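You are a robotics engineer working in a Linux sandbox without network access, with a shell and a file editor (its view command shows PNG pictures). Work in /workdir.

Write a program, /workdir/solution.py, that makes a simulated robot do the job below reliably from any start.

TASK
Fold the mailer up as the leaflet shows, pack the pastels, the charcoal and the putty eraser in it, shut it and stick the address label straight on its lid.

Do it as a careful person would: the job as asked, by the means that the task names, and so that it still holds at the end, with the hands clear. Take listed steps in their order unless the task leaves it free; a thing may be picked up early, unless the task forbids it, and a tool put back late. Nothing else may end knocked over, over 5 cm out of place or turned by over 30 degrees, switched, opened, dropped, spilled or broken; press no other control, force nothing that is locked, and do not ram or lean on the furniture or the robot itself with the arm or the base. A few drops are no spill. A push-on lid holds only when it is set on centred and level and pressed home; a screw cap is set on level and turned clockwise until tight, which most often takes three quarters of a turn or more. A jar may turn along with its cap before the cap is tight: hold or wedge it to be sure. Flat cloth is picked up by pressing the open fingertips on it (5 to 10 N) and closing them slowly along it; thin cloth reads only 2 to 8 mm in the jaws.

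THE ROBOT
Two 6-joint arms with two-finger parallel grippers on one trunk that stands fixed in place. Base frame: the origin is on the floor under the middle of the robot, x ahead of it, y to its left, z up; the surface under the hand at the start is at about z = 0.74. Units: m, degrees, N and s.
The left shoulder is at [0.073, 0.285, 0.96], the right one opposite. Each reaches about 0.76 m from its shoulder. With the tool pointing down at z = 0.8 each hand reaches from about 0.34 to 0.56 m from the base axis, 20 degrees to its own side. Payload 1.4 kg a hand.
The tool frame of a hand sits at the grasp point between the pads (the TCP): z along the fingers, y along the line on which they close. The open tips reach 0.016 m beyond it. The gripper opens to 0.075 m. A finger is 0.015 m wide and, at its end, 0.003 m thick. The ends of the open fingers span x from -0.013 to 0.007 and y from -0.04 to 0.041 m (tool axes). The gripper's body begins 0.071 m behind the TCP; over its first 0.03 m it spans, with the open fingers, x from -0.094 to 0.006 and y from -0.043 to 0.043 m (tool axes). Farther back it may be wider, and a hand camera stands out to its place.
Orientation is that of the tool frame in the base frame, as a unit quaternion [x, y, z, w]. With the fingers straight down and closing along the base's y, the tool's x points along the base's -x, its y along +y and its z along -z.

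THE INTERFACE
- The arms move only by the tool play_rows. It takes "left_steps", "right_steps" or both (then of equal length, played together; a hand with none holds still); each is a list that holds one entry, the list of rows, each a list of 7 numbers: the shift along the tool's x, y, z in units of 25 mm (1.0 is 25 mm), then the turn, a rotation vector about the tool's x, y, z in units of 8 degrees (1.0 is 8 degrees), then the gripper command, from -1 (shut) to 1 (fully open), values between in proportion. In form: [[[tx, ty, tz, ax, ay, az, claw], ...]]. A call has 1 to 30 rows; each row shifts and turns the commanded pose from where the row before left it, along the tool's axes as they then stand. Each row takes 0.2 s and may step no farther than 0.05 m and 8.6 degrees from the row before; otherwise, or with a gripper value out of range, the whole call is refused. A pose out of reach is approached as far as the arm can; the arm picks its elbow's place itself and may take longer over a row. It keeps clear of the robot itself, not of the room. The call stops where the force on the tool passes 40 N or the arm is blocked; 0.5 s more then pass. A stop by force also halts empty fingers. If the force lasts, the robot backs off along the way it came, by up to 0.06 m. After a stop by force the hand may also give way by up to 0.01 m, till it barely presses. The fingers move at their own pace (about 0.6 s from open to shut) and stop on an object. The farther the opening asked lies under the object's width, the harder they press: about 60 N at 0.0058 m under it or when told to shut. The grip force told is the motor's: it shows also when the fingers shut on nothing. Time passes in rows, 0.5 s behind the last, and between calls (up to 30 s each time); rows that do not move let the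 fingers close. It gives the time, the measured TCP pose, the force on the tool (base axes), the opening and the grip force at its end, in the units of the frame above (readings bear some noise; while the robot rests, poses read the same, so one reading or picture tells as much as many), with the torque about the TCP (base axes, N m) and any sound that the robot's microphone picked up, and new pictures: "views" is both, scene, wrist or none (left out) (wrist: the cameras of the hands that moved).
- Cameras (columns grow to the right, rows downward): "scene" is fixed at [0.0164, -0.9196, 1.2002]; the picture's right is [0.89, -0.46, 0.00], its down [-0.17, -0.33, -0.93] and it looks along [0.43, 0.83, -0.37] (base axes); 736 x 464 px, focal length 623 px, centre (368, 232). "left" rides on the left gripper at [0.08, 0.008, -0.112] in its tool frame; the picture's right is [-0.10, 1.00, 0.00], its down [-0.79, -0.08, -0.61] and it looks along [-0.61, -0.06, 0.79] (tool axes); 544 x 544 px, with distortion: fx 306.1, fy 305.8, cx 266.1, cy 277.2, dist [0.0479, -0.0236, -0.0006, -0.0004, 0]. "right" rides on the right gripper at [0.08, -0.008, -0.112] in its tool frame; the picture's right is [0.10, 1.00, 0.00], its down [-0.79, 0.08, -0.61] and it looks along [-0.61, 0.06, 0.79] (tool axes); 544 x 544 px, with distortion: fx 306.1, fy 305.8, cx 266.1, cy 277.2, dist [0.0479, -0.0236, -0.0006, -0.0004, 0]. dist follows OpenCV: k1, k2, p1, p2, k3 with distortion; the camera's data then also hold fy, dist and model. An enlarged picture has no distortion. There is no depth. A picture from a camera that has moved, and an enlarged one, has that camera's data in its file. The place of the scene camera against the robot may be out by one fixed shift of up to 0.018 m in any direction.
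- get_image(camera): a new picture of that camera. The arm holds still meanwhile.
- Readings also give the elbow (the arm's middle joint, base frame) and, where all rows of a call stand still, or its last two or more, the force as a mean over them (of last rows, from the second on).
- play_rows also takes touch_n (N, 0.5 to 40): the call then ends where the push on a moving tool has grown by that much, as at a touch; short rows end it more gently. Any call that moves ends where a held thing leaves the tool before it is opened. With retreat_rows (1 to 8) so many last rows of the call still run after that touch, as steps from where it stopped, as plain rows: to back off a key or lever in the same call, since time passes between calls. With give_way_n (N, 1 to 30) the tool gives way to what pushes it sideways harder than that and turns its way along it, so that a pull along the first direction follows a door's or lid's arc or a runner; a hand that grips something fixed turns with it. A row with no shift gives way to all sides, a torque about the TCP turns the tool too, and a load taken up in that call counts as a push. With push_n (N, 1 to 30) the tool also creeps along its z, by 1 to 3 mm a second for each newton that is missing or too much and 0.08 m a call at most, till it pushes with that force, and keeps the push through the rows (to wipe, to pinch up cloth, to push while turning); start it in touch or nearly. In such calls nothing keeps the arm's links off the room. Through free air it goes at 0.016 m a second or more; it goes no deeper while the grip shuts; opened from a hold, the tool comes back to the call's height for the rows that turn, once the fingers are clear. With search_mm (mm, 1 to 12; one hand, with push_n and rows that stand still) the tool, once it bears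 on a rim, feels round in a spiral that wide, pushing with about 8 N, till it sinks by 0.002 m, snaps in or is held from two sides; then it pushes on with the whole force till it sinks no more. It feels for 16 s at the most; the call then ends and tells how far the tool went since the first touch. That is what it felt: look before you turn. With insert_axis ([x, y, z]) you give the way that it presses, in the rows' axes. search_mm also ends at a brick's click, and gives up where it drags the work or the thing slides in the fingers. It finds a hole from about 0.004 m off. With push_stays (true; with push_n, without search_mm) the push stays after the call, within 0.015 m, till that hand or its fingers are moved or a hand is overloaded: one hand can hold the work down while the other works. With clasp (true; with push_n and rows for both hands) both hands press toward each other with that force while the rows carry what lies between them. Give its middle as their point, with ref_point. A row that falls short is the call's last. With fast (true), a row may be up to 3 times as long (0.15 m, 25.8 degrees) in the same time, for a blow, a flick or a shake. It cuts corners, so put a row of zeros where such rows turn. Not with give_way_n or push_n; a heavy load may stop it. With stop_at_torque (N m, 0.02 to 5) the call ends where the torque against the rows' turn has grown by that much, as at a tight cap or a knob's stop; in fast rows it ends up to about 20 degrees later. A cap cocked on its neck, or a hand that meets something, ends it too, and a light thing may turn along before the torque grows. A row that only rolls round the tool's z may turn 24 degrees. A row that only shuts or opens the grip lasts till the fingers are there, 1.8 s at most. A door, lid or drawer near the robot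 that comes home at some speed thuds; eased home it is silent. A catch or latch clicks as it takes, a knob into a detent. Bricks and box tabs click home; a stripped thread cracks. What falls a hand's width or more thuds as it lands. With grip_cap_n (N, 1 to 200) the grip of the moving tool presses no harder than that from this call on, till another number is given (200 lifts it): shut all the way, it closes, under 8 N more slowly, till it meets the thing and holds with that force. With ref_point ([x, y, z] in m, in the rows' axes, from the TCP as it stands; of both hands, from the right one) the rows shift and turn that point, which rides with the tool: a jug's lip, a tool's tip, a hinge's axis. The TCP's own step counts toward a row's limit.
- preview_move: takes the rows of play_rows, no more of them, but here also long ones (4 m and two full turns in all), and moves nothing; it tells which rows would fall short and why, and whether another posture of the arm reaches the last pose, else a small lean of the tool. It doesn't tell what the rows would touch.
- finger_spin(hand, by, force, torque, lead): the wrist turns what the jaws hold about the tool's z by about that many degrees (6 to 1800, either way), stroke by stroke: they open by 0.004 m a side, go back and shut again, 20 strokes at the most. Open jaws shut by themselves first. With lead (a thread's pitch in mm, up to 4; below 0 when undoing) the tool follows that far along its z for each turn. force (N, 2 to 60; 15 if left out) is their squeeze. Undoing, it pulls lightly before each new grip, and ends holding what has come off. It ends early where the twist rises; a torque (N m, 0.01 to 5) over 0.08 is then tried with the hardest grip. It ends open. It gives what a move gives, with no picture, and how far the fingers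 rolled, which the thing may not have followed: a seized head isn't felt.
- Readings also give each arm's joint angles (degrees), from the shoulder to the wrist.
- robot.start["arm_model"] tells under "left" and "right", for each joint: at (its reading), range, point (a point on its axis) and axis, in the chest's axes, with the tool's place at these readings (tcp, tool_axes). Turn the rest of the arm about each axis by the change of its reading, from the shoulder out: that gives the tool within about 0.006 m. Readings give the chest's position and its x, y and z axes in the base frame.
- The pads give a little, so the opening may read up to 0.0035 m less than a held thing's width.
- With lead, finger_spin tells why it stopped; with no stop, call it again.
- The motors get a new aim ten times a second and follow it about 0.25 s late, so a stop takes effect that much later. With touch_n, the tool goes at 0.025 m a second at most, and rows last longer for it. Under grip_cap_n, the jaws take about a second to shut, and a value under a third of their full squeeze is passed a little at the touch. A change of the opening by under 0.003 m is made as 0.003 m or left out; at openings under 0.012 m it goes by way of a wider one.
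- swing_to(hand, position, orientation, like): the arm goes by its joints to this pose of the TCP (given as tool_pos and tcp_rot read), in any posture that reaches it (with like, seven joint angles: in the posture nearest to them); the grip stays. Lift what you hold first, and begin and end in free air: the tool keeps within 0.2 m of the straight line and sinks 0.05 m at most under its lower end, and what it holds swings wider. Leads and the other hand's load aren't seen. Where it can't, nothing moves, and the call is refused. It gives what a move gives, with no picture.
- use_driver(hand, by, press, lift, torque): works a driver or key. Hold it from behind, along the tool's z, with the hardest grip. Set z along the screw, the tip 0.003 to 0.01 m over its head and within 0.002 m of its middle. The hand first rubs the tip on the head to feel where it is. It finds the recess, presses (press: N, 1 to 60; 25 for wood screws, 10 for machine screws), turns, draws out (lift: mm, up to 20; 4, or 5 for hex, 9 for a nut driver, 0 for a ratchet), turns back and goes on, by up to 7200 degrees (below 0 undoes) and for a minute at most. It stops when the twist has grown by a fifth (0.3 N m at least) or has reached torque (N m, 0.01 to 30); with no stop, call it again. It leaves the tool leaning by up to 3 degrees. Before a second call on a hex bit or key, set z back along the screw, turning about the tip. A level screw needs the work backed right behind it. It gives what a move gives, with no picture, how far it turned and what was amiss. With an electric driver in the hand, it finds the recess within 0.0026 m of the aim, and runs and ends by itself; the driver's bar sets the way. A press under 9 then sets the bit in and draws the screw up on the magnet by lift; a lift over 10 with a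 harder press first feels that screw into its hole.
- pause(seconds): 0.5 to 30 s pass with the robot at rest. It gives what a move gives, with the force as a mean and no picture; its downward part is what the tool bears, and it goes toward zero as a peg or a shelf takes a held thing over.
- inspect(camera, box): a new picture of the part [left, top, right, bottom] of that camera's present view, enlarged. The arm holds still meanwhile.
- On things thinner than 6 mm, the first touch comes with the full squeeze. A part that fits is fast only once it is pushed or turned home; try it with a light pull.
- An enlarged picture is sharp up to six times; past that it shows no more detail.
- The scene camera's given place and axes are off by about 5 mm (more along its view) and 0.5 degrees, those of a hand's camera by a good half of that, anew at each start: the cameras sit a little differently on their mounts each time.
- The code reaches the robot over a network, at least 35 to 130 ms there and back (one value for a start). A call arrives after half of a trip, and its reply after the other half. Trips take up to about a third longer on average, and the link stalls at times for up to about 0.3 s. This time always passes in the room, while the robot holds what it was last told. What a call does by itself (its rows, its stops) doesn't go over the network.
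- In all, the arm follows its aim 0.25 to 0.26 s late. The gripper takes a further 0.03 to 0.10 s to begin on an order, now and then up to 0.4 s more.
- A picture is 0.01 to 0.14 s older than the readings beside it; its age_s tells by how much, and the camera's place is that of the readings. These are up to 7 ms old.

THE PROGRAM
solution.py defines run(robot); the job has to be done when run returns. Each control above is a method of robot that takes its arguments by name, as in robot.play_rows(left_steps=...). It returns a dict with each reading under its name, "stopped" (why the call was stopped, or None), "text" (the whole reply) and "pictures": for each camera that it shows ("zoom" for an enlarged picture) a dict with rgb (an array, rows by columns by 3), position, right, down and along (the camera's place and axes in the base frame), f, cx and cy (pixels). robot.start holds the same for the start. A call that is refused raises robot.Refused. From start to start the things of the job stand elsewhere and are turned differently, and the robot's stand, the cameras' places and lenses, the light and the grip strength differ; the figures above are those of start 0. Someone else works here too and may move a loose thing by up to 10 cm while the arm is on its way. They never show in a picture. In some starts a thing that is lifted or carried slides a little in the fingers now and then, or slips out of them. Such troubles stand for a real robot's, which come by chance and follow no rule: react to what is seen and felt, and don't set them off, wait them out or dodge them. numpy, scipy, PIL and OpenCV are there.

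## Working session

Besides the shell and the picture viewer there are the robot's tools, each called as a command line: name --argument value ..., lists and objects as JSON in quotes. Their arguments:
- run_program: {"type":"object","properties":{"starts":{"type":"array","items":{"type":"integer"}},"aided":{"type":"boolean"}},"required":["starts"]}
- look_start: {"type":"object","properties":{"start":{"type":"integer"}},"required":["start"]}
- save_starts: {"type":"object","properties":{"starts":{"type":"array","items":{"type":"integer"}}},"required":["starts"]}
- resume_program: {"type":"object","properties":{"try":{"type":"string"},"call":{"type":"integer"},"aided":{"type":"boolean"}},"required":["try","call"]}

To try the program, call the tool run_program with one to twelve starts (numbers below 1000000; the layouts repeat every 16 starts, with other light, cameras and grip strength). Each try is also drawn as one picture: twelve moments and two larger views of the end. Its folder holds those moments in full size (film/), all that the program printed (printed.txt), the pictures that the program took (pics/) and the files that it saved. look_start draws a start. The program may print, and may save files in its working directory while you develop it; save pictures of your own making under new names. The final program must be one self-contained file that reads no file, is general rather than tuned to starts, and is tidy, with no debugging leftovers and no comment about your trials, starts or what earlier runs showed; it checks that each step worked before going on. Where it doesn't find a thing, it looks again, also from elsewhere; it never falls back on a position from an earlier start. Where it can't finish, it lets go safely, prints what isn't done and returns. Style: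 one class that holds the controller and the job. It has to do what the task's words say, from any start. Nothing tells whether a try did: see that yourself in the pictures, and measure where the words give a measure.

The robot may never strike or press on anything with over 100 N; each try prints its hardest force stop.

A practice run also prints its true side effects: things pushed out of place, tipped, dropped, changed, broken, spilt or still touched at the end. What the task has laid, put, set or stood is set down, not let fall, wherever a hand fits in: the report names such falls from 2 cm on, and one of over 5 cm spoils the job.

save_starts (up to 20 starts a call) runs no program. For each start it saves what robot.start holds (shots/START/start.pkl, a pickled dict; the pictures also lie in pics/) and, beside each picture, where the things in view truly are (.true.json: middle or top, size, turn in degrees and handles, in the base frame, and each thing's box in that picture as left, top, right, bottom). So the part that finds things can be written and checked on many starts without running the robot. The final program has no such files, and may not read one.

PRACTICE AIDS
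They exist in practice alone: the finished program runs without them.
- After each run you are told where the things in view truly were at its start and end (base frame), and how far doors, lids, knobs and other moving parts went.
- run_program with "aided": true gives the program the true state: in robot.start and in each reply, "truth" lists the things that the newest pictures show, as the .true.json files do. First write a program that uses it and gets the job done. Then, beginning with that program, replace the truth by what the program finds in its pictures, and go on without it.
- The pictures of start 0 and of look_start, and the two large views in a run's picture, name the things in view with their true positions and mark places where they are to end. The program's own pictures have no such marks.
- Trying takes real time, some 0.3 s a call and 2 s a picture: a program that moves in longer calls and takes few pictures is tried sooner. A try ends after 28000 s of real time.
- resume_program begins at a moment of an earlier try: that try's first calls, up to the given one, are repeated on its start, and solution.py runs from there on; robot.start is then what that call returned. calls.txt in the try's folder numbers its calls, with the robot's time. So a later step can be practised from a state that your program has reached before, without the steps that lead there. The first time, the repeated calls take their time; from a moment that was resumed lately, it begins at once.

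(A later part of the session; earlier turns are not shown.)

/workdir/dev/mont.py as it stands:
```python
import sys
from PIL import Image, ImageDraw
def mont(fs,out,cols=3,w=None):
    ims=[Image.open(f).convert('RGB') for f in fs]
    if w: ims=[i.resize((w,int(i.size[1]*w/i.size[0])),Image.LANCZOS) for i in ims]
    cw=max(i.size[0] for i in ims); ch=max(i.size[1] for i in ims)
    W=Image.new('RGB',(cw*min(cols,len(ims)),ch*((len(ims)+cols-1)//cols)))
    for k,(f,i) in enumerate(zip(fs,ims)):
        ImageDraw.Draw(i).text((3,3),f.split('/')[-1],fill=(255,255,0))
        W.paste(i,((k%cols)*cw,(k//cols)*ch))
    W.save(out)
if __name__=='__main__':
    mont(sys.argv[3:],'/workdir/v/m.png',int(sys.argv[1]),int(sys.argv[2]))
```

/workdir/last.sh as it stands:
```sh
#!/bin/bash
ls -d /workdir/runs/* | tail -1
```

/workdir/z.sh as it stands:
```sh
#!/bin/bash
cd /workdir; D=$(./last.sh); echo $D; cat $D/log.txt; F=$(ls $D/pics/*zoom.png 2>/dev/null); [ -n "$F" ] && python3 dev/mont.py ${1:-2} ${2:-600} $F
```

```bash
cd /workdir && ./z.sh 2 500
```

```text
/workdir/runs/056_start13
267 pinched l p -46.0,-60.5,47.5 d 1,1,0 F -0,-1,-0 g3 M(0.362,0.047,0.742,-88.0,t0) 
269 clamped l p -51.0,-59.8,45.7 d -11,-8,-10 F 1,0,20 g3 M(0.386,0.004,0.742,-89.0,t0) 
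274 SEE r 0.87/241 mv -3.1,-0.3,0.2 err 1,4,-1 lid=-22
278 pinched l p -107.8,69.4,129.4 d -2,2,1 F -0,2,-0 g2 M(0.382,0.003,0.744,-89.0,t2) lid=-20 wingL=23 wingR=23
278 pinched r p 109.2,70.6,126.2 d 1,1,4 F 0,7,-1 g2 
280 bent l p -86.1,60.1,136.2 d 2,-1,0 F -4,-4,-2 g2 M(0.386,0.005,0.748,-91.0,t2) wingL=94 wingR=90
281 eased l p -98.0,59.0,132.9 d -1,2,2 F 0,-0,-2 g2 M(0.383,0.003,0.745,-90.0,t1) lid=-21 wingL=62 wingR=61
283 let go l p -124.0,32.8,188.5 d -2,-8,-1 F 2,3,0 g30 M(0.385,0.003,0.741,-91.0,t0) wingL=55 wingR=52
286 SEE r 0.75/212 mv -0.5,-2.4,-1.2 err -1,2,-0 lid=-23 wingL=10 wingR=54
CK wings call 287 t 743.4
290 pinched l p -45.7,-60.0,48.4 d 1,0,-1 F -0,3,4 g3 M(0.383,0.003,0.742,-90.0,t0) back=90
292 clamped l p -48.2,-61.4,45.9 d -20,-7,-14 F -3,-0,23 g3 M(0.384,0.0,0.742,-90.0,t0) 
295 pinched r p 16.1,91.0,201.4 d -1,3,4 F -3,6,4 g2 M(0.385,0.0,0.741,-90.0,t0) back=89 lid=-19 tuck=32
297 bent r p 18.2,138.5,105.8 d -2,-12,-33 F 1,9,7 g2 M(0.378,-0.005,0.742,-91.0,t0) back=91 front=90 lid=-76 tuck=153
298 snap 
299 eased r p 18.2,105.3,174.1 d -2,-2,2 F 3,0,0 g2 M(0.38,-0.004,0.742,-90.0,t0) lid=-40 tuck=96
301 let go r p 42.0,56.5,209.2 d 5,-5,-1 F -2,3,0 g30 tuck=92
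308 SEE r 0.80/241 mv 2.9,-7.3,-0.6 err 1,2,-1 lid=-42 tuck=96(92)
CK tuck call 309 t 812.5
312 wings l p -72.4,56.2,165.8 d 3,1,1 F -1,-3,-1 g0 M(0.384,0.047,0.741,-95.0,t0) lid=-42 wingL=55 wingR=53
312 wings r p 74.1,57.4,162.6 d -4,1,4 F -0,4,-0 g0 
313 wings l p -74.0,-30.4,94.9 d 2,1,-1 F -2,1,2 g0 
313 wings r p 72.1,-31.7,93.4 d 1,3,-0 F 2,-0,3 g0 
314 lowered l p -74.0,-30.3,94.9 d 2,1,-1 F -2,0,2 g0 
315 snap 
316 released l p -133.9,-25.7,162.2 d -0,-5,3 F 0,-0,-3 g0 
319 SEE r 0.68/173 mv -48.5,3.4,-5.3 err 3,1,-1 topL=68(84) lid=-1(-42) wingR=87(53) tuck=96(92)
CK low call 319 t 842.1
```

```bash
cd /workdir && ls dev && wc -l dev/*.py && ls runs | tail -8
```

```text
art.py
cal1.pkl
cal1.py
cal2.py
cal3.py
cal4.py
caldes.py
ctl.py
dbg.py
dry.py
e.py
fold.py
geo.py
geo1.py
geo2.npy
geo2.py
hv.py
lay.py
lib0.py
lid.py
mont.py
o1.py
o2.py
poses.npy
r2.py
r3.py
roll1.py
sim.py
t1.py
t2.py
t3.py
t4.py
vis0.py
vt.py
   117 dev/art.py
    17 dev/cal1.py
    30 dev/cal2.py
    24 dev/cal3.py
    45 dev/cal4.py
    41 dev/caldes.py
   243 dev/ctl.py
    90 dev/dbg.py
    59 dev/dry.py
    13 dev/e.py
   365 dev/fold.py
   448 dev/geo.py
    30 dev/geo1.py
    49 dev/geo2.py
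    19 dev/hv.py
    29 dev/lay.py
    71 dev/lib0.py
   126 dev/lid.py
    13 dev/mont.py
    19 dev/o1.py
     7 dev/o2.py
    36 dev/r2.py
     7 dev/r3.py
    20 dev/roll1.py
    82 dev/sim.py
    22 dev/t1.py
     9 dev/t2.py
    23 dev/t3.py
     5 dev/t4.py
   127 dev/vis0.py
    20 dev/vt.py
  2206 total
049_start13
050_start13
051_start13
052_start13
053_start13
054_start13
055_start13
056_start13
```

```bash
cd /workdir && cat dev/ctl.py
```

```text
# ---------------------------------------------------------------- the job

PARKED = np.array([-8, 4, 101, 73, 90, -8.0])
SURVEY = np.array([(0, 21, 103, 67, 51, -8), (27, -18, 144, -1, 81, 26), (72, 7, 120, 52, 134, -43),
                   (57, 53, 52, 76, 104, -74), (63, 38, 62, 78, 130, 66)], float)
POINT = np.array([0, 0, TIP])
UP = np.array([0, 0, 1.0])
# The way of the fingertip that rolls a side in: its place across the mailer and above the table (mm),
# the hand's lean, the opening (mm) and the push (N). The other finger backs the outer wall.
ROLL = np.array([(251, 3, 0, 0, 0, 0), (244, 3, 3, 0, -2.5, 0), (235, 16, 12, 0, -3, 1), (220, 31, 24, 0, -3, 1),
                 (202, 45, 32, 0, -2.5, 1), (182, 66, 35, 0, -2, 1), (157, 90, 30, 0, -2.5, 1), (127, 105, 25, 0, -2.5, 1),
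                 (102, 106, 25, 20, -2.5, -1), (80, 94, 25, 66, -1.5, -4), (62, 77, 25, 58, -1, -5),
                 (56, 58, 14, 49, 0, -5), (64, 40, 4, 38, 0, -4), (69, 14, 0, 32, 0, 0)], float)
LID_GRIP = {h: grip_on("lid", (s * 76, 184), (-s * 0.77, -0.64), (s, 0)) for h, s in SIDE.items()}


class Unfinished(Exception):
    pass


class Job:
    def __init__(self, robot):
        self.robot = robot
        self.reply = robot.start
        chest = np.array(robot.start["chest position"])
        self.chain = {h: make_chain(robot.start["arm_model"][h], chest) for h in HANDS}
        self.errors = {h: ERROR_MEAN.copy() for h in HANDS}
        self.mount = dict(MOUNTS)
        self.heading = {h: np.zeros(6) for h in HANDS}
        self.claw = {h: 1.0 for h in HANDS}
        self.command, self.aimed, self.goal = {}, {}, {}
        for h in HANDS:
            self.resync(h)
        self.mailer = self.carrier = None
        self.angles = {}

    # ------------------------------------------------------------ readings

    def joints(self, h):
        return np.array(self.reply[h + "_joint angles"])[JOINTS]

    def read_pose(self, h):
        return pose(self.reply[h + "_tool_pos"], Rotation.from_quat(self.reply[h + "_tcp_rot"]).as_matrix())

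    def gap(self, h):
        return self.reply[h + "_finger_gap"]

    def force(self, h):
        return np.array(self.reply[h + "_wrist_force"])

    def hand(self, h):
        """Where the hand truly is."""
        q, chain = self.joints(h), self.chain[h]
        return self.read_pose(h) @ inv(forward(chain, q)[0]) @ self.posed(h, q - PLAY * self.heading[h])

    def posed(self, h, q):
        return true_forward(self.chain[h], self.errors[h], q)

    def tip(self, h, local=POINT):
        """A point of the hand in the mailer's frame, in millimetres."""
        return apply(inv(self.mailer) @ self.hand(h), local) / MM

    def take(self, reply):
        before = {h: self.joints(h) for h in HANDS}
        self.reply = reply
        for h in HANDS:
            moved = self.joints(h) - before[h]
            self.heading[h] = np.clip(self.heading[h] + moved / 0.15 * (np.abs(moved) > 0.15), -1, 1)
        if self.carrier:
            h, grip = self.carrier
            T = self.hand(h) @ grip
            self.mailer = flat_pose(T[0, 3], T[1, 3], yaw_of(T))

    def attach(self, h):
        """From now on the mailer is taken to move with this hand."""
        self.carrier = h, inv(self.hand(h)) @ self.mailer

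    def resync(self, h):
        self.command[h], self.aimed[h], self.goal[h] = self.read_pose(h), self.joints(h), self.hand(h)

    # ------------------------------------------------------------ motion

    def at(self, point, R, local=POINT):
        """The hand's pose with its point `local` on `point` (mm) and turned by R, both in the mailer's frame."""
        return self.mailer @ hand_at(np.array(point, float) * MM, R, local)

    def posture(self, h, goal):
        q, margin = any_inverse(self.chain[h], self.errors[h], goal)
        if margin < 0.5:
            raise Unfinished(f"the {h} hand can't reach {np.round(goal[:3, 3], 3)}: {np.round(q)}")
        return q

    def pressing(self, h, point, R, force, local=POINT, moment=(0, 0, 0)):
        """As `at`, but so far beyond that the soft joints push there with `force` and twist with `moment`."""
        q = self.posture(h, self.at(point, R, local))
        T, points, axes = forward(self.chain[h], q)
        M = self.mailer[:3, :3]
        torque = np.cross(axes, apply(T, local) - points) @ M @ force + axes @ M @ moment
        return self.posed(h, q + np.degrees(torque / STIFFNESS))

    def move(self, paths, speed=0.15, rest=0, jaws=None, **options):
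        """Takes each hand through its poses, in step with the other; `jaws` is the opening (mm), or one for each pose."""
        paths = {h: [p] if isinstance(p, np.ndarray) else list(p) for h, p in paths.items()}
        legs = max(map(len, paths.values()))
        paths = {h: [self.goal[h]] + p + p[-1:] * (legs - len(p)) for h, p in paths.items()}
        goals, marks = {h: [] for h in paths}, []
        for i in range(legs):
            steps = [untwist(inv(p[i]) @ p[i + 1]) for p in paths.values()]
            n = max(max(np.linalg.norm(s[:3]) / (0.2 * speed), np.degrees(np.linalg.norm(s[3:])) / 7.5) for s in steps)
            n = max(1, int(np.ceil(n - 1e-6)))
            marks.append(n + (marks[-1] if marks else -1))
            for h, p in paths.items():
                goals[h] += [blend(p[i], p[i + 1], k / n) for k in range(1, n)] + [p[i + 1]]
        plans = {h: self.plan(h, g + g[-1:] * rest) for h, g in goals.items()}
        rows = {}
        for h, (steps, self.command[h], self.aimed[h]) in plans.items():
            claws = self.claw[h] if jaws is None else np.clip(np.divide(jaws, 37.5) - 1, -1, 1)
            claws = np.interp(range(len(steps)), marks, np.broadcast_to(claws, legs))
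            self.goal[h], self.claw[h] = goals[h][-1], float(claws[-1])
            rows[h] = [np.r_[s[:3] / 0.025, np.degrees(s[3:]) / 8, claw].tolist() for s, claw in zip(steps, claws)]
        for i in range(0, len(steps), 30):
            self.take(self.robot.play_rows(**{h + "_steps": [r[i:i + 30]] for h, r in rows.items()}, **options))
            if self.reply["stopped"] or "out of reach" in self.reply["text"]:
                for h in HANDS if "measured one" in self.reply["text"] else rows:
                    self.resync(h)
                return False
        return True

    def plan(self, h, goals):
        command, q, steps = self.command[h], self.aimed[h], []
        for goal in goals:
            q, margin = inverse(self.chain[h], self.errors[h], goal, q)
            if margin < 0.3:
                raise Unfinished(f"the {h} hand can't reach {np.round(goal[:3, 3], 3)}: {np.round(q)}")
            T = forward(self.chain[h], q)[0]
            steps.append(untwist(inv(command) @ T))
            command = T
        return steps, command, q

    def glide(self, goals, **options):
        """Takes each hand by its joints to a pose or a posture."""
        ends = {h: g if g.ndim == 1 else self.posture(h, g) for h, g in goals.items()}
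        n = max(int(np.abs(q - self.aimed[h]).max() / 4.5) + 1 for h, q in ends.items())
        return self.move({h: [self.posed(h, k) for k in np.linspace(self.aimed[h], q, n + 1)[1:]]
                          for h, q in ends.items()}, speed=0.24, **options)

    def jaws(self, h, opening, **options):
        self.move({h: self.goal[h]}, jaws=opening, **options)

    def rise(self, *hands, height=0.94):
        self.move({h: shifted(self.goal[h], (0, 0, max(0.0, height - self.goal[h][2, 3]))) for h in hands})

    def park(self, *hands):
        self.glide({h: PARKED for h in hands})

    def settle(self, h, goal, within=1.0 * MM, tries=3, local=POINT):
        """Shifts the command until the fingertips rest at `goal`."""
        for _ in range(tries):
            miss = apply(goal, local) - apply(self.hand(h), local)
            if np.linalg.norm(miss) < within:
                break
            self.move({h: shifted(self.goal[h], miss)}, rest=1)

    # ------------------------------------------------------------ seeing

    def look(self, h):
        view = make_view(self.robot.get_image(camera=h)["pictures"][h])
        view.hand, view.gap, view.q = h, self.gap(h), self.joints(h) - PLAY * self.heading[h]
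        view.slip = view.T @ inv(MOUNTS[h]) @ inv(forward(self.chain[h], self.joints(h))[0])
        view.T = view.slip @ self.posed(h, view.q) @ self.mount[h]
        hide(view, [apply(inv(self.mount[h]), hull) for hull in hand_hulls(view.gap)], 6)
        g = OTHER[h]
        joints = forward(self.chain[g], self.joints(g))[1]
        links = [(self.hand(g), hull) for hull in hand_hulls(self.gap(g)) + WRIST_HULLS]
        links += [(np.eye(4), np.vstack([joints[i] + BALL, joints[i + 1] + BALL])) for i in (2, 3)]
        hide(view, [apply(inv(view.T) @ T, hull) for T, hull in links], 8)
        return view

    def facing(self, eye, target):
        """The hand's pose that shows `target` from `eye` (mm) in the part of the picture that the fingers leave free."""
        R = aim(np.subtract(target, eye), -UP) @ ry(15)
        return self.at(eye, R, MOUNTS["left"][:3, 3] * (1, 0, 1))

    def overlook(self, h):
        """Brings the hand's camera to where it sees the whole mailer."""
        self.glide({h: self.facing((SIDE[h] * 120, -150, 315), (0, 20, 45))}, jaws=75, rest=2)

    def locate(self, h, **doubt):
        """Learns the mailer's place and shape from the hand's camera; the named creases may stand anywhere in a range."""
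        view = self.look(h)
        fit = fit_mailer(view, self.mailer, self.angles, doubt, [name for name, angle in self.angles.items() if abs(angle) > 3])
        self.seen(view, fit, doubt)
        if fit and fit.share > 0.5:
            self.mailer, self.angles = fit.mailer, fit.angles
            if self.carrier:
                self.attach(self.carrier[0])
            return fit

    def survey(self):
        """Looks at the flat blank from many postures to learn where it and the hands truly are."""
        views = []
        self.rise(*HANDS)
        self.park(*HANDS)
        for h in HANDS:
            for i, q in enumerate(SURVEY):
                self.glide({h: q}, jaws=0 if i == 3 else 75, rest=2)
                view = self.look(h)
                view.blank, view.information, share = fit_blank(view, find_blank(view)[0])
                log(h, i, 'fit %.2f' % share)
                if share > 0.7:
                    views.append(view)
            self.park(h)
        log('res', self.calibrate(views))

    def calibrate(self, views):
        """Fits the arms' errors and the blank's place to the pictures of the flat blank."""
        n = len(ERROR_MEAN)
        for h in HANDS:
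            self.mount[h] = fit_mount(h, [v for v in views if v.hand == h])
        noise = np.diag(np.array([0.4 * MM] * 3 + [0.002] * 3) ** 2)
        roots = [np.linalg.inv(np.linalg.cholesky(9 * np.linalg.inv(v.information) + noise)) for v in views]

        def residual(x):
            parts = []
            for v, root in zip(views, roots):
                errors = x[:n] if v.hand == "left" else x[n:2 * n]
                camera = v.slip @ true_forward(self.chain[v.hand], errors, v.q) @ self.mount[v.hand]
                parts.append(root @ untwist(inv(camera) @ flat_pose(*x[-3:]) @ inv(v.blank)))
            return np.concatenate(parts)

        seen = views[-1].T @ views[-1].blank
        place = [seen[0, 3], seen[1, 3], yaw_of(seen)]
        x = prior = np.r_[ERROR_MEAN, ERROR_MEAN, place]
        spread = np.r_[ERROR_SPREAD, ERROR_SPREAD, 0.1, 0.1, 20]
        for scale in (200, 20, 4):
            x, _, r = solve(residual, x, prior, spread, scale, sigma=1, rounds=2)
        self.errors, self.mailer = {"left": x[:n], "right": x[n:2 * n]}, flat_pose(*x[-3:])
        for h in HANDS:
            self.goal[h] = self.posed(h, self.aimed[h])
        log('prior', np.round(((x - prior) / spread)[:-3], 1))
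        return np.abs(r).reshape(-1, 6).max(1)
```

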